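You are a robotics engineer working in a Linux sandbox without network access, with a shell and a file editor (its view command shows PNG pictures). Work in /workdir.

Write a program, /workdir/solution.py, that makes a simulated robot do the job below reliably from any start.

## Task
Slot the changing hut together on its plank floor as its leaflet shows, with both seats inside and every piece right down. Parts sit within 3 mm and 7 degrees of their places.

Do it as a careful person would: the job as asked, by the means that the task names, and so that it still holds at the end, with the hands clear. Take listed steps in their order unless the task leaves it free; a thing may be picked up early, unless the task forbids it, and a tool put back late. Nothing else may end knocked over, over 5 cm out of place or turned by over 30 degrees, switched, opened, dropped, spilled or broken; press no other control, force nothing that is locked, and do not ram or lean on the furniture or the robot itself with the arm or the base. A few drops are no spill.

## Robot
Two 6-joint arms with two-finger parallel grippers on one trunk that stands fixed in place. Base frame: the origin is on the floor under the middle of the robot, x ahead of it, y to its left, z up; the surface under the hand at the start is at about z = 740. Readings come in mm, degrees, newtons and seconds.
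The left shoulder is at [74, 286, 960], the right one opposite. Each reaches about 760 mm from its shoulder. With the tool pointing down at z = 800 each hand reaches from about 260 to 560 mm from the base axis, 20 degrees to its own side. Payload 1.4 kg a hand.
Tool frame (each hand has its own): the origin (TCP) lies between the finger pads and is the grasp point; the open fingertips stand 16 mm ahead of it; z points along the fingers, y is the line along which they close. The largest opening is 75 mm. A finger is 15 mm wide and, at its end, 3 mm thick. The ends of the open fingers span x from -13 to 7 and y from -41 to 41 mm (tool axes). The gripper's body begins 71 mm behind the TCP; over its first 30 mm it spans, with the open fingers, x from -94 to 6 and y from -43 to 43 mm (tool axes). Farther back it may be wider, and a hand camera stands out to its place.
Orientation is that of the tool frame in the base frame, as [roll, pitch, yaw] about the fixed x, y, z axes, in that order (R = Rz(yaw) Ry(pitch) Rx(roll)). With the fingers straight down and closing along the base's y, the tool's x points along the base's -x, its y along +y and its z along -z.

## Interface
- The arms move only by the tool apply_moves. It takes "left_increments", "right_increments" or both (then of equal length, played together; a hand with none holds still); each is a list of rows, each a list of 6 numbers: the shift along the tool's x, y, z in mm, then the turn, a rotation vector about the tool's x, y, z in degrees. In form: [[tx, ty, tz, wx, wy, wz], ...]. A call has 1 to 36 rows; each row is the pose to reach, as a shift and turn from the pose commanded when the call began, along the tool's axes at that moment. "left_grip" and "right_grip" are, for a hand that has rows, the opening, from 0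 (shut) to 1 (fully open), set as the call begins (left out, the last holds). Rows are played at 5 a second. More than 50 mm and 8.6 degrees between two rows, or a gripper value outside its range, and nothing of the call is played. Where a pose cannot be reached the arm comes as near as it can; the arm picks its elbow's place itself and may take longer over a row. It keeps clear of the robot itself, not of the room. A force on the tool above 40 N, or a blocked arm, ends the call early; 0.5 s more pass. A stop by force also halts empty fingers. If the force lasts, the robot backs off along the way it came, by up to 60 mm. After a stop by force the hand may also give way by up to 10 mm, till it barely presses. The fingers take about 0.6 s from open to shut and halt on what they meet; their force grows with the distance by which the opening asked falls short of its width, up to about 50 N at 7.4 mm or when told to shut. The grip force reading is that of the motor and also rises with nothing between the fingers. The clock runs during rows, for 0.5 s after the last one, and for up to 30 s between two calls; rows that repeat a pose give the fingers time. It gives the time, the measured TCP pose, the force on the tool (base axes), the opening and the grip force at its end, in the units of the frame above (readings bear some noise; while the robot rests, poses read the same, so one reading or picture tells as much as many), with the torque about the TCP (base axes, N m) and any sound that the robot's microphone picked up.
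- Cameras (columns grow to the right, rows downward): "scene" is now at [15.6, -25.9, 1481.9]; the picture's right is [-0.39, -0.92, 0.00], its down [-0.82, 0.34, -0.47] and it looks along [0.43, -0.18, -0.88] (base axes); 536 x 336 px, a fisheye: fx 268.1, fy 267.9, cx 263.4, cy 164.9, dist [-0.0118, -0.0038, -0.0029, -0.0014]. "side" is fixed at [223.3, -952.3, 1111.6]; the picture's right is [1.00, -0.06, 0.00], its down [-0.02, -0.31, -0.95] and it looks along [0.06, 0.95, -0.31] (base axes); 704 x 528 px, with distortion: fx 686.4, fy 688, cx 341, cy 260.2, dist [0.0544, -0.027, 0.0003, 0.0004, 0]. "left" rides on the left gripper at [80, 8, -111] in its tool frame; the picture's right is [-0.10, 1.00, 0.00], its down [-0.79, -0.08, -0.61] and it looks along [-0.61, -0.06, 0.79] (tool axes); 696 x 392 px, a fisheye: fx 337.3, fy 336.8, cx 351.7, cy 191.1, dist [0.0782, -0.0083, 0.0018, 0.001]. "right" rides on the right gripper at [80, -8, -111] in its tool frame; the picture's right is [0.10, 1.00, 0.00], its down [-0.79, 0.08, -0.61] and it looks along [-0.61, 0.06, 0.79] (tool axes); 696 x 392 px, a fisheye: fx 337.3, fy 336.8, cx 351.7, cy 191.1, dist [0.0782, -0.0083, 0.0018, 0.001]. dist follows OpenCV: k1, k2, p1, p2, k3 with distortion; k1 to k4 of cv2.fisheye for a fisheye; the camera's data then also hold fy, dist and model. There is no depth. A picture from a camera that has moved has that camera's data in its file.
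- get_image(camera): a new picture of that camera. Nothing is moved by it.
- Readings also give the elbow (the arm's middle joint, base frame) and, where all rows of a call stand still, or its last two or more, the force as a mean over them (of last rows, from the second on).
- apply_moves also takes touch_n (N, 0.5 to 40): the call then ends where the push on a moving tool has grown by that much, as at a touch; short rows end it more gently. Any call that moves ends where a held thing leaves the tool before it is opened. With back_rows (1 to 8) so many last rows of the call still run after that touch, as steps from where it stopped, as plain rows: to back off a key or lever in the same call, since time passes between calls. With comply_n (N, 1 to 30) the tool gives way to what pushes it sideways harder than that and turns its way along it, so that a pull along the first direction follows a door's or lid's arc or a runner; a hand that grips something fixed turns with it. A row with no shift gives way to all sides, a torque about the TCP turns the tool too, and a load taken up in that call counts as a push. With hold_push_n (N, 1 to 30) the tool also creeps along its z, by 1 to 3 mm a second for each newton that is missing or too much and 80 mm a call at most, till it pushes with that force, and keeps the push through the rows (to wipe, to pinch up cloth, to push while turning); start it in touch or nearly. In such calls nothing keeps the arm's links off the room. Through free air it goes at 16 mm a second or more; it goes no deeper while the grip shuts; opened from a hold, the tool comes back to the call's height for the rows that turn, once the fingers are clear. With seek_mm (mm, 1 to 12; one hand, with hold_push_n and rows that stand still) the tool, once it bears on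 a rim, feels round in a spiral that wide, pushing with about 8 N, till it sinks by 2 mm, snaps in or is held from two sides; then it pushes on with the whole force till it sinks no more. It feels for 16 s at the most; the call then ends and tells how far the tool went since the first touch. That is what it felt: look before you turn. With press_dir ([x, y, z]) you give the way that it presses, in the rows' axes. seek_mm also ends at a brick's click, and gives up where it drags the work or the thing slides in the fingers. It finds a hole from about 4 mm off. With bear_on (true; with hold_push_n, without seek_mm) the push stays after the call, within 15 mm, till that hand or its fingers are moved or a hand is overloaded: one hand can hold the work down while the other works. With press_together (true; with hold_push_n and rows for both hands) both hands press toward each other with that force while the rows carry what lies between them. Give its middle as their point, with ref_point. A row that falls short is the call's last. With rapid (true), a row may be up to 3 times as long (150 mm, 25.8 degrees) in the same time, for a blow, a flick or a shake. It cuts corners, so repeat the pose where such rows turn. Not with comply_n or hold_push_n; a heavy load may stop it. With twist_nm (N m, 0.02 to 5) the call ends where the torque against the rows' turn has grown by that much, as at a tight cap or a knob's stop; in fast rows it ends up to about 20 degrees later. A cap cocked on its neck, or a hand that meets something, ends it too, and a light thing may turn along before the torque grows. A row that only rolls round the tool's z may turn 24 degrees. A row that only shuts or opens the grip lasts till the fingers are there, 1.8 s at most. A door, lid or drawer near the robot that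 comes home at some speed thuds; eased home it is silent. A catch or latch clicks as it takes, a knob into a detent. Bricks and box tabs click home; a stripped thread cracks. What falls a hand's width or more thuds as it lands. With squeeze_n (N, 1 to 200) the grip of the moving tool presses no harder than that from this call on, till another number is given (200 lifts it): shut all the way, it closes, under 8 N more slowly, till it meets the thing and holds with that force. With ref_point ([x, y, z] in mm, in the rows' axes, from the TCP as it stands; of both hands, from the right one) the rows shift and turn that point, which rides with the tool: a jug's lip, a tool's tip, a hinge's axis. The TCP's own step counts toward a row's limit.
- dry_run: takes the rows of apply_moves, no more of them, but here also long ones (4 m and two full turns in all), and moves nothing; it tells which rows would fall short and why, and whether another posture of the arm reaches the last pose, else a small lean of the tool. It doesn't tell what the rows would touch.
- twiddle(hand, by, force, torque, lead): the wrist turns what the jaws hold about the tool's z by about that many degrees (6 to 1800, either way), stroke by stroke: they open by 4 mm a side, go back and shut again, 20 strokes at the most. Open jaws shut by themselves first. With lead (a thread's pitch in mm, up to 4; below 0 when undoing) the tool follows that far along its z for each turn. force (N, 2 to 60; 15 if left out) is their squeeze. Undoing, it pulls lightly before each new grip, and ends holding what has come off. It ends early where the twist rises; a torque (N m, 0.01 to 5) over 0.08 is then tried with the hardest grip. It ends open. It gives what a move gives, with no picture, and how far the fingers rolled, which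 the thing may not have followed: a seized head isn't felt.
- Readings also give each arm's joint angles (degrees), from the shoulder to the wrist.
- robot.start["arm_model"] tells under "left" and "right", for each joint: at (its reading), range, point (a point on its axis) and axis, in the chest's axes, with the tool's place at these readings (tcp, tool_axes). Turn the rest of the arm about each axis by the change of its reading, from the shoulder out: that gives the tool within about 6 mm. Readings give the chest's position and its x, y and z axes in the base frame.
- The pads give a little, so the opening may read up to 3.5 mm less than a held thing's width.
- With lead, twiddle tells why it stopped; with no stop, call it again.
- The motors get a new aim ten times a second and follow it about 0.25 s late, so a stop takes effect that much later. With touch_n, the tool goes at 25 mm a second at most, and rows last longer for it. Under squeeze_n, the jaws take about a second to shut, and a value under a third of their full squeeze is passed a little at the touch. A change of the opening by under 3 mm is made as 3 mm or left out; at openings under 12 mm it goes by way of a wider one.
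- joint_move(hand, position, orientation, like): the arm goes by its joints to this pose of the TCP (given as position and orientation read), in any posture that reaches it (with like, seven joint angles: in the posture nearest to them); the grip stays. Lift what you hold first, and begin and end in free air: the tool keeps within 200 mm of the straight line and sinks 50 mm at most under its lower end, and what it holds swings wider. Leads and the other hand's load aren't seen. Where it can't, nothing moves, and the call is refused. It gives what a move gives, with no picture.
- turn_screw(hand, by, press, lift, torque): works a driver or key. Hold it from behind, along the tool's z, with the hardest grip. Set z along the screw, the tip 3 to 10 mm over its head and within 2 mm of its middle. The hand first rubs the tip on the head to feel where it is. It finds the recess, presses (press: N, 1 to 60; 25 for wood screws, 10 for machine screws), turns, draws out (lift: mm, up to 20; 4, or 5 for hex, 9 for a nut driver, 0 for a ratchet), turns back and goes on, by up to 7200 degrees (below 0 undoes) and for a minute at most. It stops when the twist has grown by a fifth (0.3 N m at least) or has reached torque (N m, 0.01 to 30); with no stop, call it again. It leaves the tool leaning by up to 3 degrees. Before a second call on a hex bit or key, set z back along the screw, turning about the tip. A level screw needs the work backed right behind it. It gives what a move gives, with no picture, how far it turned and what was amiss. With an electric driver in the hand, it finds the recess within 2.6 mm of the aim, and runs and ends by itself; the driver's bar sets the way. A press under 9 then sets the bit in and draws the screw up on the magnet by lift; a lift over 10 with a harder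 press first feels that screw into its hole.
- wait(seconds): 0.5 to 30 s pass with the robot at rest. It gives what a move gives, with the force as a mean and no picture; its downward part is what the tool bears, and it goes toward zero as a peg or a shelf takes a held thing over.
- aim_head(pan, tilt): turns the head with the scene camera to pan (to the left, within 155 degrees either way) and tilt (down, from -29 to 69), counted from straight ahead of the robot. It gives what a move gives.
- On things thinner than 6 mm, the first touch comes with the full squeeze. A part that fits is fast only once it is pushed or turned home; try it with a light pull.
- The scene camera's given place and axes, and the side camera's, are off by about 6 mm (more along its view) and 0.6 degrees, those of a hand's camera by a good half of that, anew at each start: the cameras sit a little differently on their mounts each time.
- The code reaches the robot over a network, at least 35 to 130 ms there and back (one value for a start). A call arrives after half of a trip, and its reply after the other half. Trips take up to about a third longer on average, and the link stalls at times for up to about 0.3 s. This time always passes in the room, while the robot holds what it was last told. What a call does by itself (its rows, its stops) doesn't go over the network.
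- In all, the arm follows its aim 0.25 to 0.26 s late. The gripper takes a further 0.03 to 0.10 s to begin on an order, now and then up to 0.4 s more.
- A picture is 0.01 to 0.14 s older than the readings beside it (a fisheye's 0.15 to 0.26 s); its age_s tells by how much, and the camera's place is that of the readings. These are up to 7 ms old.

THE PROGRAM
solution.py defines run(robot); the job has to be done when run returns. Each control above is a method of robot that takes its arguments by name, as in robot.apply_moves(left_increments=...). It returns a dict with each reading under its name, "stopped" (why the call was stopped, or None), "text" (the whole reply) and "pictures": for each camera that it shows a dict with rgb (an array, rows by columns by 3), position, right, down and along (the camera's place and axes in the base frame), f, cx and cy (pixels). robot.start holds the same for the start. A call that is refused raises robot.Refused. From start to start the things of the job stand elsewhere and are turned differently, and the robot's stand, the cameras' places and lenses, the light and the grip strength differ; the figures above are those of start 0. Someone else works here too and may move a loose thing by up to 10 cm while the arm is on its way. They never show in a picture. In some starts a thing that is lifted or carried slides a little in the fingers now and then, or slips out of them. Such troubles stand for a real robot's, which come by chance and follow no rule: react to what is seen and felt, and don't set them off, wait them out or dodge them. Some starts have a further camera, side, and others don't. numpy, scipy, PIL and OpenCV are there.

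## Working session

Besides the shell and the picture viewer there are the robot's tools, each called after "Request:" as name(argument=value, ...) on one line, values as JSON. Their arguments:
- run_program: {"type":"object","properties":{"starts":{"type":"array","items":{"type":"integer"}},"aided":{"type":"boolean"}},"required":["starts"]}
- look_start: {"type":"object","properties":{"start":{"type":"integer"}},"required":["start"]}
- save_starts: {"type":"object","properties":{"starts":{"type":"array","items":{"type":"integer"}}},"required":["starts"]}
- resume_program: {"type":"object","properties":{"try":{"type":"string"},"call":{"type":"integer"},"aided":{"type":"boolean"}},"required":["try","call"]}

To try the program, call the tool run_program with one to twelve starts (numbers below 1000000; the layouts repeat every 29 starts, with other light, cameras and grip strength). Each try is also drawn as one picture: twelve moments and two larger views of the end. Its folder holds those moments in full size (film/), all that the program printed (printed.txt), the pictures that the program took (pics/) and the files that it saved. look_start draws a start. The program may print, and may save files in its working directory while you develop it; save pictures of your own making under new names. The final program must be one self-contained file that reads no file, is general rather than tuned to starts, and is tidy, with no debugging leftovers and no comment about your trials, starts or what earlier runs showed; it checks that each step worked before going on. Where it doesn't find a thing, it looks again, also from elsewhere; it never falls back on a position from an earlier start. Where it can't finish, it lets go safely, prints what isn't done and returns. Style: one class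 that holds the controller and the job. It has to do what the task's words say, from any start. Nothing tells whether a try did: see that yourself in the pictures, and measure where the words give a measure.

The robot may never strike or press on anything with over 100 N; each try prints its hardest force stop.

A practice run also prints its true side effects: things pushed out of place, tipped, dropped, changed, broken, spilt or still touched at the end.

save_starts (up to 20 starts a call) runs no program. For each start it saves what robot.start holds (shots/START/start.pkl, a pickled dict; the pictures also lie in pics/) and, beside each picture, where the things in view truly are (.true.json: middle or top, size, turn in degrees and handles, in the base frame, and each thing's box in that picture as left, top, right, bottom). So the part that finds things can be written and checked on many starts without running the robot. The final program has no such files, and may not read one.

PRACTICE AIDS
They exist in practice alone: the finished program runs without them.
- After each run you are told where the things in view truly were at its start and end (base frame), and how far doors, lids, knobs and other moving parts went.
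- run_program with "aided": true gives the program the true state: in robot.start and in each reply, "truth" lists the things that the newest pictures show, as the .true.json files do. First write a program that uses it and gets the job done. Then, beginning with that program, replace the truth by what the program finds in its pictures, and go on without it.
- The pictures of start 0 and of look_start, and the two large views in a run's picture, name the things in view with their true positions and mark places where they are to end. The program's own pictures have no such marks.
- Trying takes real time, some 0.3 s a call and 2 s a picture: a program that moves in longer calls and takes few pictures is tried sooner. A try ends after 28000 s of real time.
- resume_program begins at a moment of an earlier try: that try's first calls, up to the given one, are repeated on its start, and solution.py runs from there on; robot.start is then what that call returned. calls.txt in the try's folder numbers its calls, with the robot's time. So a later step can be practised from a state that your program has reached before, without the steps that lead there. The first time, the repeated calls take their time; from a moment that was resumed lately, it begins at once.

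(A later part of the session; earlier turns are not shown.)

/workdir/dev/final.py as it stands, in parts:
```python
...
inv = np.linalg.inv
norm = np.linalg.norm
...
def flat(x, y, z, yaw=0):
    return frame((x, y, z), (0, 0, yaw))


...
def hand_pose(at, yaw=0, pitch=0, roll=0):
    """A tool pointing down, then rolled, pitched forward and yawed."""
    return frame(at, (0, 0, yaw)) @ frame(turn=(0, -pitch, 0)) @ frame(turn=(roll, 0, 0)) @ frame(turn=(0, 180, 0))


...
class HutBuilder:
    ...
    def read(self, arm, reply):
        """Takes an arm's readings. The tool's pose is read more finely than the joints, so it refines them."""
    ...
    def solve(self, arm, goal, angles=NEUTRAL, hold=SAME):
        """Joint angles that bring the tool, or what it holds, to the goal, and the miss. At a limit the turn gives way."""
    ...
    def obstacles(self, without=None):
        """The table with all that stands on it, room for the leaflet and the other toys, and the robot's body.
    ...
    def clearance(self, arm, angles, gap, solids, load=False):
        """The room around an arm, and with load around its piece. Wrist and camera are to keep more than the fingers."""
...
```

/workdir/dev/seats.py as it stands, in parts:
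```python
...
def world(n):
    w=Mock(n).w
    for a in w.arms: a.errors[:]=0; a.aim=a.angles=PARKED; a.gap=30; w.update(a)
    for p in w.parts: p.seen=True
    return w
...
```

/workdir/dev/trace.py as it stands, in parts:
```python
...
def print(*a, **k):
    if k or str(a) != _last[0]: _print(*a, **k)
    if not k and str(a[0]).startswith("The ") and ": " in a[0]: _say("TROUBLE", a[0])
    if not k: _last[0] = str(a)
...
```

```bash
cd /workdir; for r in runs/016_* runs/018_*; do echo "== $r $(grep -m1 ' floor \[' $r/trace.txt | cut -c13-50)"; awk '/PLAN.* flag /{p=1} p' $r/trace.txt | grep -E "PLAN|shake|TROUBLE|DONE|centre" | head -9 | cut -c13-170; done
```

```text
== runs/016_start30  floor [509.9 -77.3 757.1  -0.1   0.1 
== runs/016_start33  floor [358.8 -79.2 773.4   0.1  -0.1 
 PLAN c540 flag left final=True cost 0.7 w6 from [-55.0 292.7  23.4] y90 p26 r0 to [ 29.1   2.8 150.4] y-92 p30 r0 (0.6s)
     shake c546 e129 off [-0.7 -0.7 -0.3] F [ 0.4  0.2 -1.3]
     shake c557 e60 off [ 0.7 -0.7  4.7] F [ 1.6 -1.5  2.2] togoal [ 0.8  0.9  0.7  0.3 -0.2  0.2]
 DONE flag 63 floor [-0.9  1.6  0.0  0.0  0.0 -1.7]
== runs/016_start37  floor [357.5  70.3 768.6   0.0  -0.2 
 PLAN c568 flag left final=True cost 0.0 w6 from [-55.0 292.7  23.4] y90 p16 r0 to [ 30.3   4.8 150.5] y-94 p20 r-0 (0.1s)
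     shake c574 e137 off [1.6 1.1 0.2] F [-1.2 -0.3 -0.9]
     shake c585 e86 off [1.2 0.7 5.8] F [ 2.3 -1.8  3.2] togoal [-0.7  1.3  1.8  0.3 -0.2  0.2]
     shake c590 e87 off [-1.3 -2.7  9.5] F [-1.3  0.1  5.1] togoal [ 3.5 -0.9  3.5  0.4 -1.3  0.0]
     shake c595 e86 off [-2.0 -2.1  9.8] F [-3.6  0.9  3.3] togoal [ 2.7 -1.9  3.8 -0.0 -0.8  0.1]
     shake c600 e86 off [-2.4 -1.7 12.9] F [-1.7  1.6  6.1] togoal [ 2.5 -2.1  3.9  0.2 -1.1  0.2]
     shake c603 e88 off [-2.0 -1.6 15.6] F [-1.5  1.9  6.8] togoal [ 2.2 -1.4  3.6  0.8 -0.8  0.0]
 DONE flag 99 floor [ 0.5  3.3  0.0  0.0  0.0 -4.0]
== runs/016_start38  floor [409.2 -79.0 769.3   0.1  -0.0 
 PLAN c410 flag left final=True cost 0.7 w6 from [-55.0 292.7  23.4] y90 p26 r0 to [ 29.5   1.8 151.9] y-90 p30 r-0 (0.7s)
     shake c416 e124 off [-1.8  0.4 -1.7] F [ 1.0  0.3 -1.3]
     shake c417 e124 off [-0.9 -0.1 -1.3] F [ 0.7 -0.5 -1.0]
     shake c428 e36 off [ 0.3 -2.2  5.0] F [-3.6  4.1 -0.7] togoal [ 2.6  0.6  0.9  0.6 -0.7 -0.1]
 DONE flag 71 floor [-0.3  0.3  0.0  0.0  0.0  0.1]
== runs/016_start39  floor [ 459.5 -128.4  766.4   -0.1   
 PLAN c422 flag left final=True cost 2.0 w6 from [-55.0 292.7  23.4] y90 p46 r0 to [ 29.1   1.6 151.8] y-90 p50 r0 (0.7s)
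     shake c428 e93 off [-0.5 -0.3 -0.9] F [ 0.4 -0.3 -0.2]
     shake c440 e25 off [ 0.8 -2.1  3.2] F [-3.7  3.1 -0.2] togoal [ 2.4  0.9 -0.8  0.5 -0.9  0.0]
 DONE flag 67 floor [-0.2  0.4  0.0  0.0  0.0 -0.0]
 PLAN c450 roof right final=True cost 0.0 w14 from [ 28.3  -1.5 126.6] y-90 p9 r0 to [ 29.8   1.1 127.0] y-90 p10 r-0 (0.6s)
     shake c456 e67 off [ 0.8  0.1 -1.2] F [5.4 1.5 1.4]
     shake c462 e66 off [-0.3  0.6 -0.6] F [1.4 0.9 0.1] togoal [-0.7 -0.2 -0.1  0.1  0.1  0.0]
     shake c465 e67 off [-0.7 -0.1 -0.5] F [-2.2 -1.1  0.1] togoal [-0.0 -0.7 -0.0  0.0  0.1 -0.0]
 DONE roof 54 floor [0.5 0.3 0.0 0.0 0.0 0.0]
== runs/016_start40  floor [357.4  70.7 766.4  -0.1  -0.1 
 PLAN c362 flag left final=True cost 0.0 w6 from [-55.0 292.7  23.4] y90 p16 r0 to [ 29.4  -0.1 151.2] y-90 p20 r0 (0.1s)
     shake c368 e139 off [-0.7 -0.4  0.3] F [ 0.9 -0.4 -0.2]
     shake c379 e89 off [0.4 0.6 4.5] F [-1.2  1.2  1.4] togoal [-0.5  0.6  0.5  0.3 -0.2  0.2]
 DONE flag 67 floor [ 0.1  0.2  0.0  0.0  0.0 -0.1]
== runs/016_start54  floor [408.8 -28.7 767.9  -0.0  -0.0 
 PLAN c501 flag left final=True cost 0.7 w6 from [-55.0 292.7  23.4] y90 p26 r0 to [ 32.3   2.3 151.3] y-90 p30 r-0 (0.4s)
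     shake c507 e125 off [ 1.0 -0.5 -0.5] F [ 0.6 -0.1 -0.1]
     shake c518 e61 off [ 0.7 -1.5  3.5] F [-4.0  3.1 -1.6] togoal [ 1.7  0.9 -0.5  0.2 -0.3  0.0]
 DONE flag 66 floor [ 2.6  1.9  0.0  0.0  0.0 -0.0]
== runs/016_start58  floor [ 358.5 -128.0  755.3    0.0   
 PLAN c354 flag right final=True cost 0.7 w6 from [-55.0 292.7  23.4] y90 p6 r0 to [ 30.4   0.2 151.2] y-90 p10 r0 (0.6s)
     shake c359 e26 off [ 0.1 -0.4  0.5] F [-1.2 -0.9  0.8]
     shake c373 e85 off [ 0.4  0.5 11.0] F [-0.4 -0.7  6.0] togoal [-0.8  1.1  7.0  0.5  1.3  1.4]
     shake c382 e84 off [-1.1 -0.4 -1.9] F [1.2 0.1 0.7] togoal [ 0.4 -1.4  2.1 -0.8  0.8  1.2]
     shake c383 e85 off [ 0.0 -0.7  1.8] F [-0.2  0.1  0.3] togoal [ 0.7 -0.0 -2.2 -0.5  1.0  1.2]
 DONE flag 89 floor [ 0.3 -0.9  0.0  0.0  0.0 -0.0]
== runs/018_start34  floor [ 357.6 -128.5  757.0    0.2   
 PLAN c782 flag right final=True cost 0.0 w6 from [-55.0 292.3  23.4] y90 p16 r0 to [ 32.1  -4.6 151.5] y-90 p17 r-0 (0.7s)
     shake c788 e56 off [-0.8 -0.6 -0.8] F [-1.1 -1.3  1.2]
     shake c800 e90 off [-0.3  0.2  4.0] F [-0.8 -1.0  0.8] togoal [-0.3 -0.2  0.0  0.3  0.1  0.2]
     shake c803 e88 off [1.6 1.0 8.8] F [1.1 0.1 2.9] togoal [-1.4  2.1  2.7  1.1  0.5  0.1]
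     shake c808 e88 off [1.0 0.7 8.9] F [-0.7 -0.7  5.0] togoal [-1.1  1.5  2.9  0.9  0.6  0.2]
     shake c813 e88 off [ 1.5  0.9 11.7] F [1.5 1.2 5.5] togoal [-1.4  2.0  2.6  1.0  0.7  0.3]
     shake c818 e87 off [ 0.8  1.1 13.4] F [0.9 0.7 6.2] togoal [-1.5  1.4  1.3  1.2  0.7  0.4]
   centre
     shake c823 e86 off [-0.2  0.3  1.7] F [-3.7 -1.3 -0.3] togoal [-0.5 -0.0  2.2  0.3  0.2 -0.0]
== runs/018_start35  floor [358.9  19.6 772.8   0.3  -0.3 
 PLAN c367 flag left final=True cost 0.0 w6 from [-55.0 292.3  23.4] y90 p16 r0 to [ 30.5  -0.5 151.2] y-90 p16 r0 (0.1s)
     shake c373 e142 off [-2.2 -0.4 -0.7] F [-2.5  0.6  0.1]
     shake c374 e142 off [-0.8 -0.2 -0.4] F [-0.1  0.0  0.2]
     shake c386 e76 off [ 0.3 -0.7  6.0] F [-0.7  0.4 -0.2] togoal [ 0.8  0.6  2.0  0.4 -0.5  0.0]
     shake c391 e76 off [ 0.7 -1.9  7.7] F [ 1.1 -1.4  3.1] togoal [ 2.3  1.1  1.8  0.6 -0.8  0.2]
   centre
     shake c396 e74 off [ 0.2 -1.7  1.2] F [ 2.2 -1.0  1.8] togoal [ 1.9  0.3  1.8  0.3 -0.5  0.0]
     shake c401 e74 off [-0.5 -0.1  0.8] F [ 0.1 -0.5  0.2] togoal [-0.4 -0.6  1.3 -0.0 -0.2  0.1]
 TROUBLE The flag: it does not sit right.
== runs/018_start42  floor [509.3 -28.8 758.2   0.0   0.2 
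 PLAN c387 flag left final=True cost 3.3 w6 from [-55.0 292.9  33.4] y90 p52 r0 to [ 30.1   0.1 160.3] y-90 p51 r-0 (1.2s)
     shake c393 e85 off [-1.4 -0.6 -3.0] F [ 0.5  0.8 -1.1]
     shake c394 e85 off [-1.2 -0.8 -2.7] F [ 0.6 -0.7 -1.1]
     shake c406 e47 off [ 2.3  0.6 -2.3] F [-5.8  1.1 -2.1] togoal [-0.3  2.5 -6.3  0.3  0.1  0.0]
   centre
     shake c409 e48 off [ 4.0 -0.8 -1.8] F [ 2.6 -0.8 -0.4] togoal [ 0.9  4.3 -1.3  0.5 -0.0  0.2]
     shake c412 e49 off [ 2.7 -0.7 -3.4] F [ 7.9 -1.9  0.7] togoal [-0.4 -0.8 -2.9  0.2 -0.2 -0.2]
     shake c415 e45 off [ 2.0 -0.6  0.1] F [-0.8  0.3 -1.0] togoal [-2.2 -1.2  0.4  0.1 -0.3 -0.0]
     shake c418 e48 off [ 2.7  1.0 -0.3] F [-4.7  1.3 -0.7] togoal [-1.9  0.3  0.1  0.3  0.4 -0.2]
== runs/018_start43  floor [459.4  70.9 762.4   0.1   0.1 
 PLAN c1361 flag left final=True cost 1.0 w6 from [-55.0 292.3  23.4] y90 p32 r0 to [ 17.6  -1.4 155.8] y-76 p32 r-0 (0.7s)
     shake c1377 e64 off [0.9 0.4 8.8] F [ 0.6 -0.1  3.1] togoal [-0.2  1.1  4.8  0.2 -0.5 -0.1]
     shake c1388 e75 off [0.7 1.0 0.6] F [ 0.1 -0.2  0.8] togoal [-1.1  0.8  4.5 -0.1 -0.0  0.1]
     shake c1389 e76 off [0.3 0.7 7.7] F [-2.3  1.1  3.0] togoal [-0.6  0.4  3.7 -0.1 -0.4  0.3]
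     shake c1392 e78 off [ 1.2 -1.0 11.4] F [-4.8  0.6  2.7] togoal [ 1.5  1.1  5.5  0.4 -1.0  0.0]
     shake c1395 e77 off [-1.0 -2.8 13.6] F [1.2 0.0 4.6] togoal [ 2.8 -1.6  7.7  0.2 -1.5 -0.2]
     shake c1400 e79 off [-0.8 -2.5 17.3] F [0.5 1.1 6.5] togoal [ 2.6 -1.4  8.5  0.1 -1.7 -0.1]
     shake c1403 e80 off [-2.2 -3.1 19.1] F [2.4 0.0 6.8] togoal [ 2.9 -3.0  7.3 -0.1 -1.6 -0.1]
   centre
== runs/018_start47  floor [510.0 -27.8 758.3   0.1   0.1 
 PLAN c386 flag left final=True cost 3.0 w6 from [-55.0 292.9  33.4] y90 p46 r0 to [ 29.8   0.8 160.3] y-90 p47 r-0 (2.7s)
     shake c392 e93 off [-0.8 -0.8 -2.5] F [ 2.3 -1.5 -0.8]
     shake c393 e93 off [-0.9 -0.5 -2.3] F [ 0.4 -0.4  0.0]
     shake c405 e51 off [ 0.5 -1.7  3.1] F [-1.1  1.2  0.3] togoal [ 2.2  0.8 -0.8  0.4 -0.6 -0.2]
   centre
     shake c408 e50 off [-0.4 -2.0 -0.4] F [ 3.9 -2.4  0.3] togoal [ 2.5 -0.6  0.3 -0.3 -0.7 -0.3]
 DONE flag 82 floor [0.5 2.1 0.0 0.0 0.0 0.1]
 PLAN c418 roof right final=True cost 2.3 w14 from [ 30.2   0.5 125.5] y90 p45 r0 to [ 30.5   2.8 127.0] y90 p45 r-0 (2.3s)
     shake c424 e72 off [-0.2 -0.7 -2.0] F [ 0.9 -0.2  0.2]
== runs/018_start52  floor [358.1  69.6 766.4   0.2   0.0 
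== runs/018_start55  floor [409.5 -29.7 766.6  -0.0   0.0 
 PLAN c377 flag left final=True cost 0.7 w6 from [-55.0 292.3  23.4] y90 p26 r0 to [ 34.2  -0.9 151.5] y-91 p26 r-0 (0.8s)
     shake c383 e128 off [ 1.0 -0.5 -0.8] F [ 2.3 -0.8 -0.5]
     shake c395 e54 off [ 0.6 -1.4  3.2] F [ 4.3 -2.7  2.5] togoal [ 1.7  0.8 -0.7  0.2 -0.3 -0.0]
   centre
     shake c398 e50 off [-0.1 -1.1  0.6] F [-5.2  4.0 -3.0] togoal [ 1.3 -0.0  1.1  0.1 -0.4 -0.0]
     shake c401 e53 off [-1.1 -0.6  0.6] F [-3.7  3.1 -2.5] togoal [-1.0 -0.6  1.1 -0.1 -0.3 -0.0]
     shake c404 e54 off [-2.2 -0.2  1.9] F [-0.1  0.5  1.0] togoal [-1.0 -1.3  2.3 -0.4 -0.1 -0.0]
     shake c407 e50 off [-0.8 -0.9  2.5] F [-3.6  1.1 -0.5] togoal [ 0.5  0.3  2.9  0.0 -0.4  0.1]
 TROUBLE The flag: it does not sit right.
== runs/018_start59  floor [510.1 -78.0 763.7  -0.1  -0.1 
 PLAN c371 flag left final=True cost 2.3 w6 from [-55.0 292.3  23.4] y90 p52 r0 to [ 30.0  -1.0 149.9] y-90 p51 r0 (1.5s)
     shake c377 e88 off [-1.6 -0.1 -2.2] F [ 0.3 -1.3 -0.2]
     shake c378 e88 off [-0.9 -0.0 -2.8] F [ 0.9  0.2 -0.7]
     shake c392 e46 off [ 0.6 -1.4  2.3] F [-2.4  1.4  0.2] togoal [ 1.8  0.6 -1.6 -0.0 -0.6  0.1]
   centre
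     shake c395 e39 off [ 0.0 -1.2 -0.5] F [10.5 -6.0  4.1] togoal [ 1.5  0.1  0.0  0.0 -0.4 -0.2]
 DONE flag 85 floor [ 0.4  1.2  0.0  0.0  0.0 -0.2]
 PLAN c405 roof right final=True cost 2.3 w14 from [ 30.0  -2.5 124.5] y-90 p-25 r-0 to [ 30.4   1.8 127.0] y-90 p-25 r0 (3.3s)
   centre
== runs/018_start67  floor [410.5 -78.3 764.1   0.2  -0.1 
 PLAN c412 flag left final=True cost 1.0 w6 from [-55.0 292.3  23.4] y90 p32 r0 to [ 30.3  -1.4 151.1] y-90 p31 r0 (1.1s)
     shake c418 e118 off [-1.6  0.0 -0.7] F [ 0.5  0.3 -1.4]
     shake c430 e43 off [ 2.1 -4.8 16.1] F [-8.5  5.8  0.3] togoal [ 5.4  3.0 12.4  1.4 -2.1  0.0]
     shake c439 e36 off [-1.0  0.5 -4.1] F [ 7.7 -6.6  3.2] togoal [-0.7 -1.2 -0.1 -0.3  0.4  0.1]
     shake c440 e39 off [ 4.0 -1.8 -0.5] F [-3.8  2.7 -1.7] togoal [ 2.2  4.6 -4.3  1.1 -0.2  0.2]
   centre
     shake c445 e40 off [ 0.9  1.5 -2.4] F [-6.0  4.1 -2.7] togoal [-1.5  1.1 -2.0  0.3  0.3  0.1]
     shake c450 e36 off [ 1.7 -1.8 -0.4] F [ 2.9 -2.6  1.1] togoal [ 2.4  2.2  0.2  0.1 -0.3 -0.1]
     shake c455 e38 off [-0.0 -0.6 -2.2] F [-6.3  5.1 -1.8] togoal [-0.6 -0.3 -1.8  0.1  0.1 -0.1]
== runs/018_start69  floor [357.3  70.5 764.0  -0.0  -0.1 
 PLAN c376 flag left final=True cost 0.0 w6 from [-55.0 292.3  23.4] y90 p16 r0 to [ 30.8  -1.1 150.7] y-90 p16 r-0 (0.1s)
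     shake c382 e138 off [-2.2 -0.9 -0.7] F [ 0.2 -0.1 -1.1]
     shake c383 e138 off [-2.8 -1.5 -1.7] F [-0.8 -0.4 -1.3]
     shake c384 e137 off [-0.3 -0.5 -0.3] F [-0.5 -0.9 -0.6]
     shake c396 e85 off [-0.3  0.3  5.6] F [-0.2  0.3  2.3] togoal [-0.4  0.0  1.5  0.5 -0.1  0.2]
     shake c401 e86 off [-0.1 -0.6  7.7] F [-1.5  0.9  1.7] togoal [ 0.7  0.3  1.7  0.6 -0.3  0.2]
   centre
 TROUBLE The flag: it does not sit right.
 PLAN c413 flag left final=True cost 0.3 w6 from [ 29.9  -3.1 151.0] y-100 p10 r0 to [ 30.4  -2.4 150.6] y-90 p11 r0 (0.3s)
```

```bash
cd /workdir; cat dev/seats.py; cat dev/mock.py | head -150
```

```text
# seats.py [N...]: plans the seats of layouts, with true places
import sys,os,time
args=sys.argv[1:]; sys.argv=['x','0']
exec(open('/workdir/dev/mock.py').read().split("if __name__")[0])
exec(open('/workdir/dev/final.py').read())
def world(n):
    w=Mock(n).w
    for a in w.arms: a.errors[:]=0; a.aim=a.angles=PARKED; a.gap=30; w.update(a)
    for p in w.parts: p.seen=True
    return w
def chain(w,p):
    s=''
    for k in range(4):
        t=time.time()
        try: m=w.plan(p)
        except (Trouble,W['Trouble']) as e: return s+f' NONE({time.time()-t:.0f}s)'
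        final=any(m.goal is g for g in p.goals); a=m.arm
        a.gap=w.opening(a,p,m.grip,m.postures[0]); r1=w.route(a,m.postures[2]); gap=a.gap
        a.aim=a.angles=m.postures[1]; a.part=p; a.hold=inv(m.grip.pose); a.gap=m.grip.width
        r2=w.route(a,list(w.stations(a,m.goal@m.grip.pose,w.hover(p,m.goal)@m.grip.pose))[1][0]); a.part=None; a.aim=a.angles=PARKED
        f=lambda T:' '.join(_ang(T).split(']')[1].split()[:3])
        s+=f" | {a.name[0]} w{m.grip.width}/{gap:.0f} c{m.cost:.0f} {f(p.pose@m.approach)} -> {'' if final else (m.goal[:2,3].round().tolist(),round(np.degrees(np.arccos(m.goal[2,2]))))} {f(m.goal@m.grip.pose)}{'' if r1 else ' NOWAY1'}{'' if r2 else ' NOWAY2'} {time.time()-t:.0f}s"
        if final: p.pose=m.goal; p.loose=False; return s
        lie=max(p.lies or [SAME],key=lambda l:l[2,:3]@m.goal[2,:3]); p.pose=flat(*m.goal[:2,3],w.ground(*m.goal[:2,3]),np.degrees(np.arctan2(m.goal[1,0],m.goal[0,0])))@lie if p.lies else m.goal
    return s+' LOOP'
if __name__=='__main__':
  for n in map(int,args or range(29)):
    w=world(n)
    for p in w.steps[:2]: print(n,(inv(w.base)@p.pose)[:2,3].round(),chain(w,p),flush=True)
# mock.py N [Fx Fy]: runs the program against a simple stand-in for the simulator
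import sys,os,json,glob,pickle
os.environ['OMP_NUM_THREADS']='1';os.environ['OPENBLAS_NUM_THREADS']='1'
n=int(sys.argv[1])
W={};exec(open('/workdir/dev/final.py').read(),W)
exec(open('/workdir/dev/final.py').read()+open('/workdir/dev/trace.py').read())
cv2.setNumThreads(1)
def layout(n):
    T={}
    for f in glob.glob(f'/workdir/shots/{n}/pics/*.true.json'):
        for t in list(json.load(open(f)).values())[0] if 'things' not in json.load(open(f)) else json.load(open(f))['things']: T[(t['name'],tuple(t['centre']))]=t
    d=list(T.values()); F=None
    for t in d:
        if t['name']=='plank floor': F=np.array(t['centre'][:2])
    for t in d:
        if F is None and t['name']=='hut work board': F=np.array(t['centre'][:2])+(20,0)
        if F is None and t['name']=='doorway wall': F=np.array(t['centre'][:2])+(-68,245)
    loose=[]
    for t in d:
        if t['name'] in('cabin seat','cabin roof'):
            c=np.array(t['centre'])-(*F,762); h=14 if 'seat' in t['name'] else 30.5
            loose.append((t['name'][6:],flat(*c,t['yaw'])@frame(turn=(t['tilt'],0,0))@frame((0,0,-h))))
    return F,loose
class Mock:
    mock=True
    class Refused(Exception): pass
    def __init__(s,n):
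        s.start=pickle.load(open(f'/workdir/shots/{n}/start.pkl','rb')); s.rng=np.random.default_rng(n)
        F,loose=layout(n)
        if len(sys.argv)>3: F=np.array([float(x) for x in sys.argv[2:4]])
        s.w=w=W['HutBuilder'](s); s.k=k=W['HutBuilder'](s); s.t=0
        w.base=w.beam.pose=flat(-F[0],-F[1],-762) if F[0]<500 else inv(flat(485,F[1]-1,762,-3.4)); k.base=np.eye(4)
        for a in k.arms: a.low=a.low-(3,3,14,2,3,3); a.high=a.high+(3,3,3,2,3,3); a.cmd=k.posture(a,a.angles).read
        for a in w.arms:
            a.errors[:6]=s.rng.normal(0,1.2,6); a.errors[6:12]=(0,.1,.1,.3,.3,0); a.mount=a.mount@frame(s.rng.normal(0,2.5,3),s.rng.normal(0,.2,3)); w.update(a)
        for p in w.parts:
            if p.pose is None:
                i=[i for i,l in enumerate(loose) if l[0]==p.name]
                p.pose=loose.pop(i[0])[1] if i else flat(-38,-245,-16,90) if p.name=='roof' else flat(-150,-120,-16,30)
                if p.name=='seat': p.pose=raised(p.pose,w.ground(*p.pose[:2,3])-apply(p.pose,p.skin)[:,2].min())
        s.homes=[(p.name.split()[-1],q) for p in w.steps for q in p.goals[:1]+([p.pose] if not p.loose else [])]
        s.head=(0,69); s.worst={}
    def reply(s,stopped=None,text=''):
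        r=dict(stopped=stopped,text=text,time=s.t,pictures={})
        for a,b in zip(s.k.arms,s.w.arms):
            T=s.k.posture(a,b.angles).read; q=np.zeros(7); q[JOINTS]=b.angles
            r.update({a.name+'_position':T[:3,3].round(1),a.name+'_orientation':Rotation.from_matrix(T[:3,:3]).as_euler('xyz',degrees=True).round(1),a.name+'_joint angles':q.round(1),a.name+'_finger_gap':b.gap,a.name+'_wrist_force':[0,0,0]})
        return r
    def aim_head(s,pan,tilt): s.head=(pan,tilt); return s.reply()
    def wait(s,seconds): return s.reply()
    def joint_move(s,**k): raise s.Refused("no")
    def apply_moves(s,**kw):
        w=s.w; text=''
        for a,b in zip(s.k.arms,w.arms):
            rows=kw.get(a.name+'_increments')
            if rows is None: continue
            assert 1<=len(rows)<=36
            g=kw.get(a.name+'_grip')
            if g is not None:
                assert 0<=g<=1
                b.gap=75*g
                if b.part and g>0:
                    p=b.part; b.part=None
                    near=[q for nm,q in s.homes if nm==p.name.split()[-1] and norm((q[:3,3]-p.pose[:3,3])*(1,1,.4))<4]
                    if near: p.pose=min((near[0]@flat(0,0,0,t) for t in(0,180)),key=lambda q:norm(difference(q,p.pose)))
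                    else:
                        yaw=np.degrees(np.arctan2(p.pose[1,0],p.pose[0,0])); lie=max(p.lies or [SAME],key=lambda l:l[2,:3]@p.pose[2,:3])
                        print('  mock: free release',p.name,six(p.pose)); p.pose=flat(*p.pose[:2,3],w.ground(*p.pose[:2,3]),yaw)@lie
                if g==0 and b.part: b.gap=b.was
                elif g==0:
                    for p in w.steps:
                        P=apply(inv(b.tool)@p.pose,p.skin); m=(P[:,2]<16)&(P[:,2]>-30)&(P[:,0]<6)&(P[:,0]>P[:,2]-22)&(np.abs(P[:,1])<b.was/2+1)
                        if m.sum()>2:
                            h=inv(b.tool)@p.pose; j=np.abs(h[1,:3]).argmax(); y=h[:3,j]*np.sign(h[1,j])
                            h=frame(turn=np.degrees(np.cross(y,(0,1,0))))@h; P=apply(h,p.skin); y0=(P[:,1].max()+P[:,1].min())/2 if p.name!='roof' else h[1,3]
                            b.hold=frame((0,-y0,0))@h; b.part=p; b.gap=(np.ptp(P[:,1]) if p.name!='roof' else 14)-.7
                b.was=b.gap
            c0=a.cmd; prev=np.eye(4)
            o=w.other(b); solids=[x for i,x in enumerate(w.obstacles(b.part)) if i not in(4,5)]+[x.shape.planes@inv(x.pose) for x in w.hand(o.tool,o.gap)]
            for i,r in enumerate(rows):
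                D=frame(r[:3],r[3:]); d=difference(prev,D); prev=D
                if norm(d[:3])>50 or norm(d[3:])>8.6: raise s.Refused(str(d))
                a.cmd=c0@D; a.angles,miss=s.k.solve(a,a.cmd,a.angles)
                if norm(miss)>2: text='hand out of reach'; print('  mock: out of reach',a.angles,miss)
                if i%2==0 and len(rows)>3 and not (b.part and norm(b.part.pose[:2,3]-_T.move.goal[:2,3])<25):
                    po=w.posture(b,a.angles); pts=apply(po.tool,np.vstack([x+(0,sd*b.gap/2,0) for sd,x in w.finger_skin.items()]+[w.palm_skin]))
                    if b.part and rows and norm(d[:3])>12: pts=np.vstack([pts,apply(po.tool@b.hold,b.part.skin)])
                    ds=w.distance(pts,solids)
                    if ds.min()<-1.4: _say('  mock: HIT',a.name,round(ds.min(),1),pts[ds.argmin()],b.part and b.part.name)
            b.angles=a.angles+s.rng.normal(0,.04,6); w.update(b)
            if b.part:
                p=b.part; near=[q for nm,q in s.homes if nm==p.name.split()[-1] and norm((q[:3,3]-p.pose[:3,3])*(1,1,.2))<3]
                dz=near[0][2,3]-p.pose[2,3] if near else w.ground(*p.pose[:2,3])-apply(p.pose,p.skin)[:,2].min() if p.lies else 0
                if dz>0: b.angles=w.solve(b,raised(b.tool,dz),b.angles)[0]; w.update(b)
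            s.t+=.2*len(rows)+.6
        return s.reply(None,text)
    def get_image(s,camera):
        w=s.w; P=dict(s.start['pictures'][camera])
        if camera=='scene':
            given=frame((15,0,1471),(0,0,s.head[0]))@frame(turn=(0,s.head[1],0))@np.array([[0,0,1,0],[-1,0,0,0],[0,-1,0,0],[0,0,0,1.]])
            pose=w.base@given@frame((3,-4,5),(.4,-.4,.3))
        else:
            b=w.arms[camera=='right']; pose=b.tool@b.mount; given=inv(w.base)@pose
        P.update(position=given[:3,3],right=given[:3,0],down=given[:3,1],along=given[:3,2])
        things=[w.board,w.beam]+w.parts+[x for a in w.arms for x in w.hand(a.tool,a.gap)]
        im=w.render(w.lens_of(camera,P),pose,[(x.shape,x.pose) for x in things])[0]
        P['rgb']=np.clip(cv2.GaussianBlur(im.astype('f4'),(0,0),.8)*.85+s.rng.normal(0,2,im.shape),0,255).astype('u1'); s.t+=.1
        return dict(pictures={camera:P},text='')
if __name__=='__main__':
    d='/tmp/mock/'+'_'.join(sys.argv[1:]); os.makedirs(d,exist_ok=True); os.chdir(d)
    m=Mock(n); run(m)
    print(sys.argv[1:],'sim',round(m.t),'real',round(_time.time()-_T.t0),'pics',len(_T.pics),[p.name for p in m.w.steps if min(norm(q.goals[0][:3,3]-p.pose[:3,3]) for q in m.w.steps if q.name==p.name)>1])
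```

```bash
cd /workdir; cat > /tmp/flagtab.py <<'EOF'
exec(open('/workdir/dev/seats.py').read().split("if __name__=='__main__':\n  for n")[0])
for n in (0,4,7,6,8,2,25,10,20,12,14,1,3):
    w=world(n)
    for p in w.steps[:-1]: p.pose=p.goals[0]; p.loose=False
    fl=w.steps[-1]; solids=w.obstacles(fl)
    print(n, inv(w.base)[:2,3].round())
    for arm in w.arms:
      for name,pose in (('rack',fl.pose),('rack180',fl.stops[0][0]),('goal',fl.goals[0]),('goal+20',flat(30,0,114,-70)),('goal+40',flat(30,0,114,-50)),('goal-40',flat(30,0,114,-130))):
        for gy in (0,180):
          s=''
          for pitch in (0,10,20,30,40,50,60,70):
            tool=pose@hand_pose((0,0,38),gy,pitch)
            q,miss=w.solve(arm,tool)
            s+= f' {q[2]:4.0f}/{w.clearance(arm,q,20,solids):3.0f}' if norm(miss)<2 else '    -    '
          if s.replace('-','').strip(): print(f'   {arm.name[0]} {name:8s} g{gy:3d}',s)
EOF
python3 /tmp/flagtab.py 2>&1 | head -150
```

```text
0 [ 360.0 -130.0]
   l rack     g  0   137/ 11  133/ 11    -        -        -        -        -        -    
   l rack     g180   127/ 11  132/ 10  137/ 10  141/ 11  143/ 12  144/ 13  143/ -6  140/-30
   l rack180  g  0   124/ 11  130/ 11  135/ 10  139/ 11  142/ 11  144/ 13  144/  3  142/-22
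   l rack180  g180   135/ 11  131/ 11    -        -        -        -        -        -    
   l goal     g  0     -        -        -       35/  8   60/  9   77/ 10   90/ 12  100/ 14
   l goal+20  g  0     -        -       27/  8   57/  9   77/  9   92/ 11  104/ 12  114/ 14
   l goal+40  g  0     -        -       27/  8   59/  9   79/  9   95/ 11  107/ 12  117/ 14
   r rack     g  0     -        -       54/ 10   73/ 10   88/ 11  100/ 12  109/ -8  116/-13
   r rack180  g180     -       35/ 11   63/ 10   80/ 11   93/ 11  104/  8  112/-11  118/-22
   r goal     g  0    99/  9   94/  9    -        -        -        -        -        -    
   r goal     g180    87/  9   93/  8   98/  8  103/  9  108/ 10  112/ 11  115/ 13  118/ 15
   r goal+20  g  0    93/  9   91/  9   89/  8   86/  9   82/  9    -        -        -    
   r goal+20  g180    89/  9   91/  9   92/  8   93/  9   93/  9   92/ 11   90/ 12    -    
   r goal+40  g  0    88/  9   91/  9   93/  8   95/  9   97/  9   97/ 11   96/ 12   94/ 14
   r goal+40  g180    94/  9   91/  9   87/  8   83/  9    -        -        -        -    
   r goal-40  g180    78/  9   91/  9  102/  8  114/  9  124/  9  134/ 11  144/ 12  153/ 14
4 [360.0 -80.0]
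   l rack     g  0   140/ 11  137/ 11  133/ 10    -        -        -        -        -    
   l rack     g180   133/ 11  137/ 10  140/ 10  141/ 11  141/ 12  139/ 13  135/ -6    -    
   l rack180  g  0   131/ 11  136/ 11  139/ 10  141/ 11  141/ 11  140/ 13  137/  3    -    
   l rack180  g180   139/ 11  136/ 11  132/ 10    -        -        -        -        -    
   l goal     g  0     -        -       37/  8   60/  8   76/  9   88/ 10   99/ 12  109/ 14
   l goal+20  g  0     -        -       53/  8   74/  9   90/  9  103/ 11  114/ 12  123/ 14
   l goal+40  g  0     -        -       55/  8   76/  9   93/  9  106/ 11  118/ 12  127/ 14
   l goal-40  g  0     -        -       31/  8   32/  8   34/  9   36/ 11   39/ 12    -    
   r rack     g  0     -        -        -       50/ 10   71/ 11   85/ 12   96/ -8  104/-13
   r rack180  g180     -        -       27/ 10   60/ 11   77/ 11   90/  8  100/-11  106/-22
   r goal     g  0    93/  9    -        -        -        -        -        -        -    
   r goal     g180    77/  9   86/  8   93/  8  100/  9  106/ 10  112/ 11  118/ 13  125/ 15
   r goal+20  g  0    86/  9   83/  9   79/  8   74/  9    -        -        -        -    
   r goal+20  g180    79/  9   82/  9   86/  8   88/  9   90/  9   91/ 11   91/ 12   89/ 14
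   r goal+40  g  0    81/  9   83/  9   84/  8   84/  9   84/  9   83/ 11   81/ 12    -    
   r goal+40  g180    84/  9   83/  9   80/  8   78/  9   74/  9    -        -        -    
   r goal-40  g180    67/  9   82/  9   96/  8  108/  9  120/  9  131/ 11  141/ 12  150/ 14
7 [360.0 -30.0]
   l rack     g  0   140/ 11  139/ 11  138/ 10  135/ 10  131/ 11    -        -        -    
   l rack     g180   137/ 11  139/ 10  140/ 10  139/ 11  137/ 12  133/ 13    -        -    
   l rack180  g  0   136/ 11  139/ 11  140/ 10  140/ 11  138/ 11  135/ 13    -        -    
   l rack180  g180   140/ 11  139/ 11  137/ 10  133/ 11    -        -        -        -    
   l goal     g  0     -       42/  9   61/  8   75/  8   87/  9   97/ 10  106/ 12  115/ 14
   l goal+20  g  0     -       50/  9   71/  8   86/  9  100/  9  112/ 11  122/ 12  131/ 14
   l goal+40  g  0     -       50/  9   72/  8   89/  9  103/  9  116/ 11  127/ 12  136/ 14
   l goal-40  g  0    49/  9   51/  9   53/  8   53/  9   53/  9   51/ 11    -        -    
   l goal-40  g180    53/  9   51/  9   48/  8   48/  8    -        -        -        -    
   r rack     g  0     -        -        -        -       45/ 11   67/ 12   80/ -8   89/-13
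   r rack180  g180     -        -        -       27/ 11   56/ 11   73/  8   85/-11   92/-22
   r goal     g180    64/  9   75/  8   85/  8   94/  9  102/ 10  110/ 11  118/ 13  125/ 15
   r goal+20  g  0    77/  9   72/  9   65/  8    -        -        -        -        -    
   r goal+20  g180    65/  9   71/  9   76/  8   81/  9   85/  9   88/ 11   90/ 12   91/ 14
   r goal+40  g  0    71/  9   71/  9   71/  8   70/  9   68/  9   65/ 11    -        -    
   r goal+40  g180    72/  9   71/  9   71/  8   69/  9   67/  9   64/ 11    -        -    
   r goal-40  g180    51/  9   71/  9   87/  8  101/  9  114/  9  125/ 11  136/ 12  145/ 14
6 [360.0  20.0]
   l rack     g  0   138/ 11  139/ 11  139/ 10  139/ 10  136/ 11  132/ 12    -        -    
   l rack     g180   139/ 11  139/ 10  138/ 10  135/ 11  131/ 11    -        -        -    
   l rack180  g  0   139/ 11  139/ 11  138/ 10  136/ 11  132/ 11    -        -        -    
   l rack180  g180   138/ 11  139/ 11  139/ 10  138/ 11  135/ 11    -        -        -    
   l goal     g  0    48/  9   63/  9   75/  8   85/  8   95/  9  103/ 10  111/ 12  119/ 14
   l goal+20  g  0    49/  9   68/  9   83/  8   96/  9  107/  9  118/ 11  128/ 12  137/ 14
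   l goal+40  g  0    46/  9   68/  9   85/  8   99/  9  112/  9  124/ 11  134/ 12  143/ 14
   l goal-40  g  0    68/  9   69/  9   68/  8   67/  9   65/  9   62/ 11    -        -    
   l goal-40  g180    69/  9   69/  9   68/  8   66/  9   64/  9   62/ 10    -        -    
   r rack     g  0     -        -        -        -        -       36/ 12   60/ -8   72/-13
   r rack180  g180     -        -        -        -        -       48/  8   66/-11   75/-22
   r goal     g180    43/  9   61/  8   75/  8   86/  9   96/ 10  105/ 11  114/ 13  122/ 15
   r goal+20  g  0    65/  9   56/  9    -        -        -        -        -        -    
   r goal+20  g180    44/  9   55/  9   64/  8   71/  9   77/  9   83/ 11   88/ 12   92/ 14
   r goal+40  g  0    57/  9   55/  9   53/  8   50/  9    -        -        -        -    
   r goal+40  g180    53/  9   55/  9   56/  8   56/  9   56/  9   53/ 11    -        -    
   r goal-40  g180     -       55/  9   75/  8   91/  9  105/  9  118/ 11  129/ 12  138/ 14
8 [360.0  70.0]
   l rack     g  0   133/ 11  137/ 11  139/ 10  140/ 10  140/ 11  138/ 12  135/ -8    -    
   l rack     g180   139/ 11  137/ 10  133/ 10    -        -        -        -        -    
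   l rack180  g  0   140/ 11  138/ 11  135/ 10  131/ 11    -        -        -        -    
   l rack180  g180   135/ 11  138/ 11  140/ 10  140/ 11  140/ 11  137/  8  134/-10    -    
   l goal     g  0    67/  9   77/  9   85/  8   93/  8  101/  9  107/ 10  114/ 12  120/ 14
   l goal+20  g  0    67/  9   80/  9   92/  8  103/  9  113/  9  123/ 11  132/ 12  140/ 14
   l goal+40  g  0    64/  9   80/  9   94/  8  107/  9  119/  9  130/ 11  140/ 12  149/ 14
   l goal-40  g  0    82/  9   81/  9   79/  8   76/  9   73/  9    -        -        -    
   l goal-40  g180    79/  9   81/  9   81/  8   82/  9   81/  9   80/ 11   77/ 12    -    
   r rack     g  0     -        -        -        -        -        -        -       46/-13
   r rack180  g180     -        -        -        -        -        -       33/-11   52/-22
   r goal     g180     -       38/  8   60/  8   75/  9   88/ 10   99/ 11  108/ 13  117/ 15
   r goal+20  g  0    46/  9    -        -        -        -        -        -        -    
   r goal+20  g180     -        -       45/  8   57/  9   67/  9   75/ 11   83/ 12   90/ 14
   r goal+40  g  0    37/  9    -        -        -        -        -        -        -    
   r goal+40  g180     -       33/  8   34/  8   35/  9   38/  9   39/ 11   42/ 12    -    
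   r goal-40  g180     -       27/  9   59/  8   79/  9   95/  9  108/ 11  120/ 12  129/ 14
2 [410.0 -80.0]
   l rack     g  0   127/ 11  125/ 11  122/ 10  117/ 10    -        -        -        -    
   l rack     g180   121/ 11  125/ 10  127/ 10  129/ 11  129/ 12  127/ 13  123/ -6    -    
   l rack180  g  0   120/ 11  124/ 11  126/ 10  128/ 11  129/ 11  128/ 13  125/  3  121/-21
   l rack180  g180   126/ 11  124/ 11  120/ 10    -        -        -        -        -    
   l goal     g  0     -        -        -       33/  8   57/  9   73/ 10   85/ 12   95/ 14
   l goal+20  g  0     -        -       27/  8   57/  9   76/  9   91/ 11  103/ 12  113/ 14
   l goal+40  g  0     -        -       27/  8   61/  9   81/  9   96/ 11  108/ 12  118/ 14
   r rack     g  0     -        -        -       27/ 10   57/ 11   74/ 12   86/ -8   94/-13
   r rack180  g180     -        -        -       41/ 11   64/ 11   79/  8   90/-11   96/-22
   r goal     g  0    79/  9   70/  9    -        -        -        -        -        -    
   r goal     g180    60/  9   69/  8   78/  8   85/  9   92/ 10   98/ 11  104/ 13  110/ 15
   r goal+20  g  0    69/  9   66/  9   62/  8   58/  9    -        -        -        -    
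   r goal+20  g180    62/  9   66/  9   69/  8   71/  9   72/  9   72/ 11   71/ 12   67/ 14
   r goal+40  g  0    62/  9   66/  9   69/  8   71/  9   72/  9   72/ 11   71/ 12   67/ 14
   r goal+40  g180    69/ 10   66/  9   62/  8   57/  9    -        -        -        -    
   r goal-40  g180    43/  9   65/  9   82/  8   96/  9  109/  9  120/ 11  131/ 12  139/ 14
25 [410.0 -30.0]
   l rack     g  0   127/ 11  127/ 11  125/ 10  123/ 10  119/ 11    -        -        -    
   l rack     g180   125/ 11  127/ 10  127/ 10  127/ 11  125/ 12  121/ 13    -        -    
   l rack180  g  0   124/ 11  126/ 11  127/ 10  127/ 11  126/ 11  123/ 13  120/  6    -    
   l rack180  g180   127/ 11  126/ 11  124/ 10  121/ 11  117/ 11    -        -        -    
   l goal     g  0     -        -       34/  8   56/  8   70/  9   82/ 10   92/ 12  102/ 14
   l goal+20  g  0     -        -       51/  8   71/  9   87/  9  100/ 11  111/ 12  120/ 14
   l goal+40  g  0     -        -       54/  8   76/  9   92/  9  106/ 11  117/ 12  126/ 14
   r rack     g  0     -        -        -        -        -       52/ 12   69/ -8   79/-13
   r rack180  g180     -        -        -        -       35/ 11   60/  8   74/-11   82/-22
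   r goal     g180    41/  9   57/  8   69/  8   79/  9   88/ 10   96/ 11  104/ 13  112/ 15
   r goal+20  g  0    58/  9   52/  9    -        -        -        -        -        -    
   r goal+20  g180    44/  9   51/  9   58/  8   62/  9   66/  9   69/ 11   71/ 12   70/ 14
   r goal+40  g  0    49/  9   51/  9   53/  8   53/  9   53/  9   51/ 11    -        -    
   r goal+40  g180    54/  9   52/  9   49/  8   48/  8    -        -        -        -    
   r goal-40  g180     -       51/  9   72/  8   88/  9  102/  9  115/ 11  126/ 12  135/ 14
10 [ 460.0 -130.0]
   l rack     g  0   112/ 11  108/ 11  103/ 10    -        -        -        -        -    
   l rack     g180   102/ 11  107/ 10  111/ 10  115/ 11  117/ 12  117/ 13  117/ -6  114/-30
   l rack180  g  0   100/ 11  105/ 11  110/ 10  113/ 11  116/ 11  117/ 13  117/  3  116/-22
   l rack180  g180   110/ 11  106/ 11  100/ 10    -        -        -        -        -    
   l goal     g  0     -        -        -        -        -       27/ 10   54/ 12   70/ 14
   l goal+20  g  0     -        -        -        -       35/  9   63/ 11   79/ 12   91/ 14
   l goal+40  g  0     -        -        -        -       46/  9   70/ 11   86/ 12   97/ 14
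   r rack     g  0     -        -        -       36/ 10   60/ 11   75/ 12   86/ -8   94/-13
   r rack180  g180     -        -        -       48/ 11   67/ 11   80/  8   90/-11   97/-22
   r goal     g  0    65/  9   58/  9   51/  8    -        -        -        -        -    
   r goal     g180    48/  9   57/  8   64/  8   71/  9   76/ 10   80/ 11   84/ 13   87/ 15
   r goal+20  g  0    54/  9   54/  9   52/  8   50/  9   51/  9    -        -        -    
   r goal+20  g180    53/  9   54/  9   54/  8   53/  9   51/  9   53/ 11    -        -    
   r goal+40  g  0    45/  9   54/  9   61/  8   66/  9   71/  9   75/ 11   77/ 12   79/ 14
   r goal+40  g180    61/  9   54/  9    -        -        -        -        -        -    
   r goal-40  g180     -       53/  9   72/  8   87/  9  100/  9  111/ 11  122/ 12  130/ 14
20 [460.0 -80.0]
   l rack     g  0   114/ 11  112/ 11  108/ 10  104/ 10    -        -        -        -    
   l rack     g180   108/ 11  111/ 10  114/ 10  115/ 11  115/ 12  113/ 13  110/ -6  106/-27
   l rack180  g  0   107/ 11  110/ 11  113/ 10  115/ 11  115/ 11  114/ 13  112/  3  106/-22
   l rack180  g180   113/ 11  110/ 11  107/ 10  102/ 11    -        -        -        -    
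   l goal     g  0     -        -        -        -       27/  9   50/ 10   67/ 12   79/ 14
   l goal+20  g  0     -        -        -       27/  9   58/  9   76/ 11   90/ 12  100/ 14
   l goal+40  g  0     -        -        -       35/  9   65/  9   83/ 11   97/ 12  107/ 14
   r rack     g  0     -        -        -        -       30/ 11   57/ 12   72/ -8   82/-13
   r rack180  g180     -        -        -        -       45/ 11   64/  8   77/-11   84/-22
   r goal     g  0    58/  9   46/  9    -        -        -        -        -        -    
```

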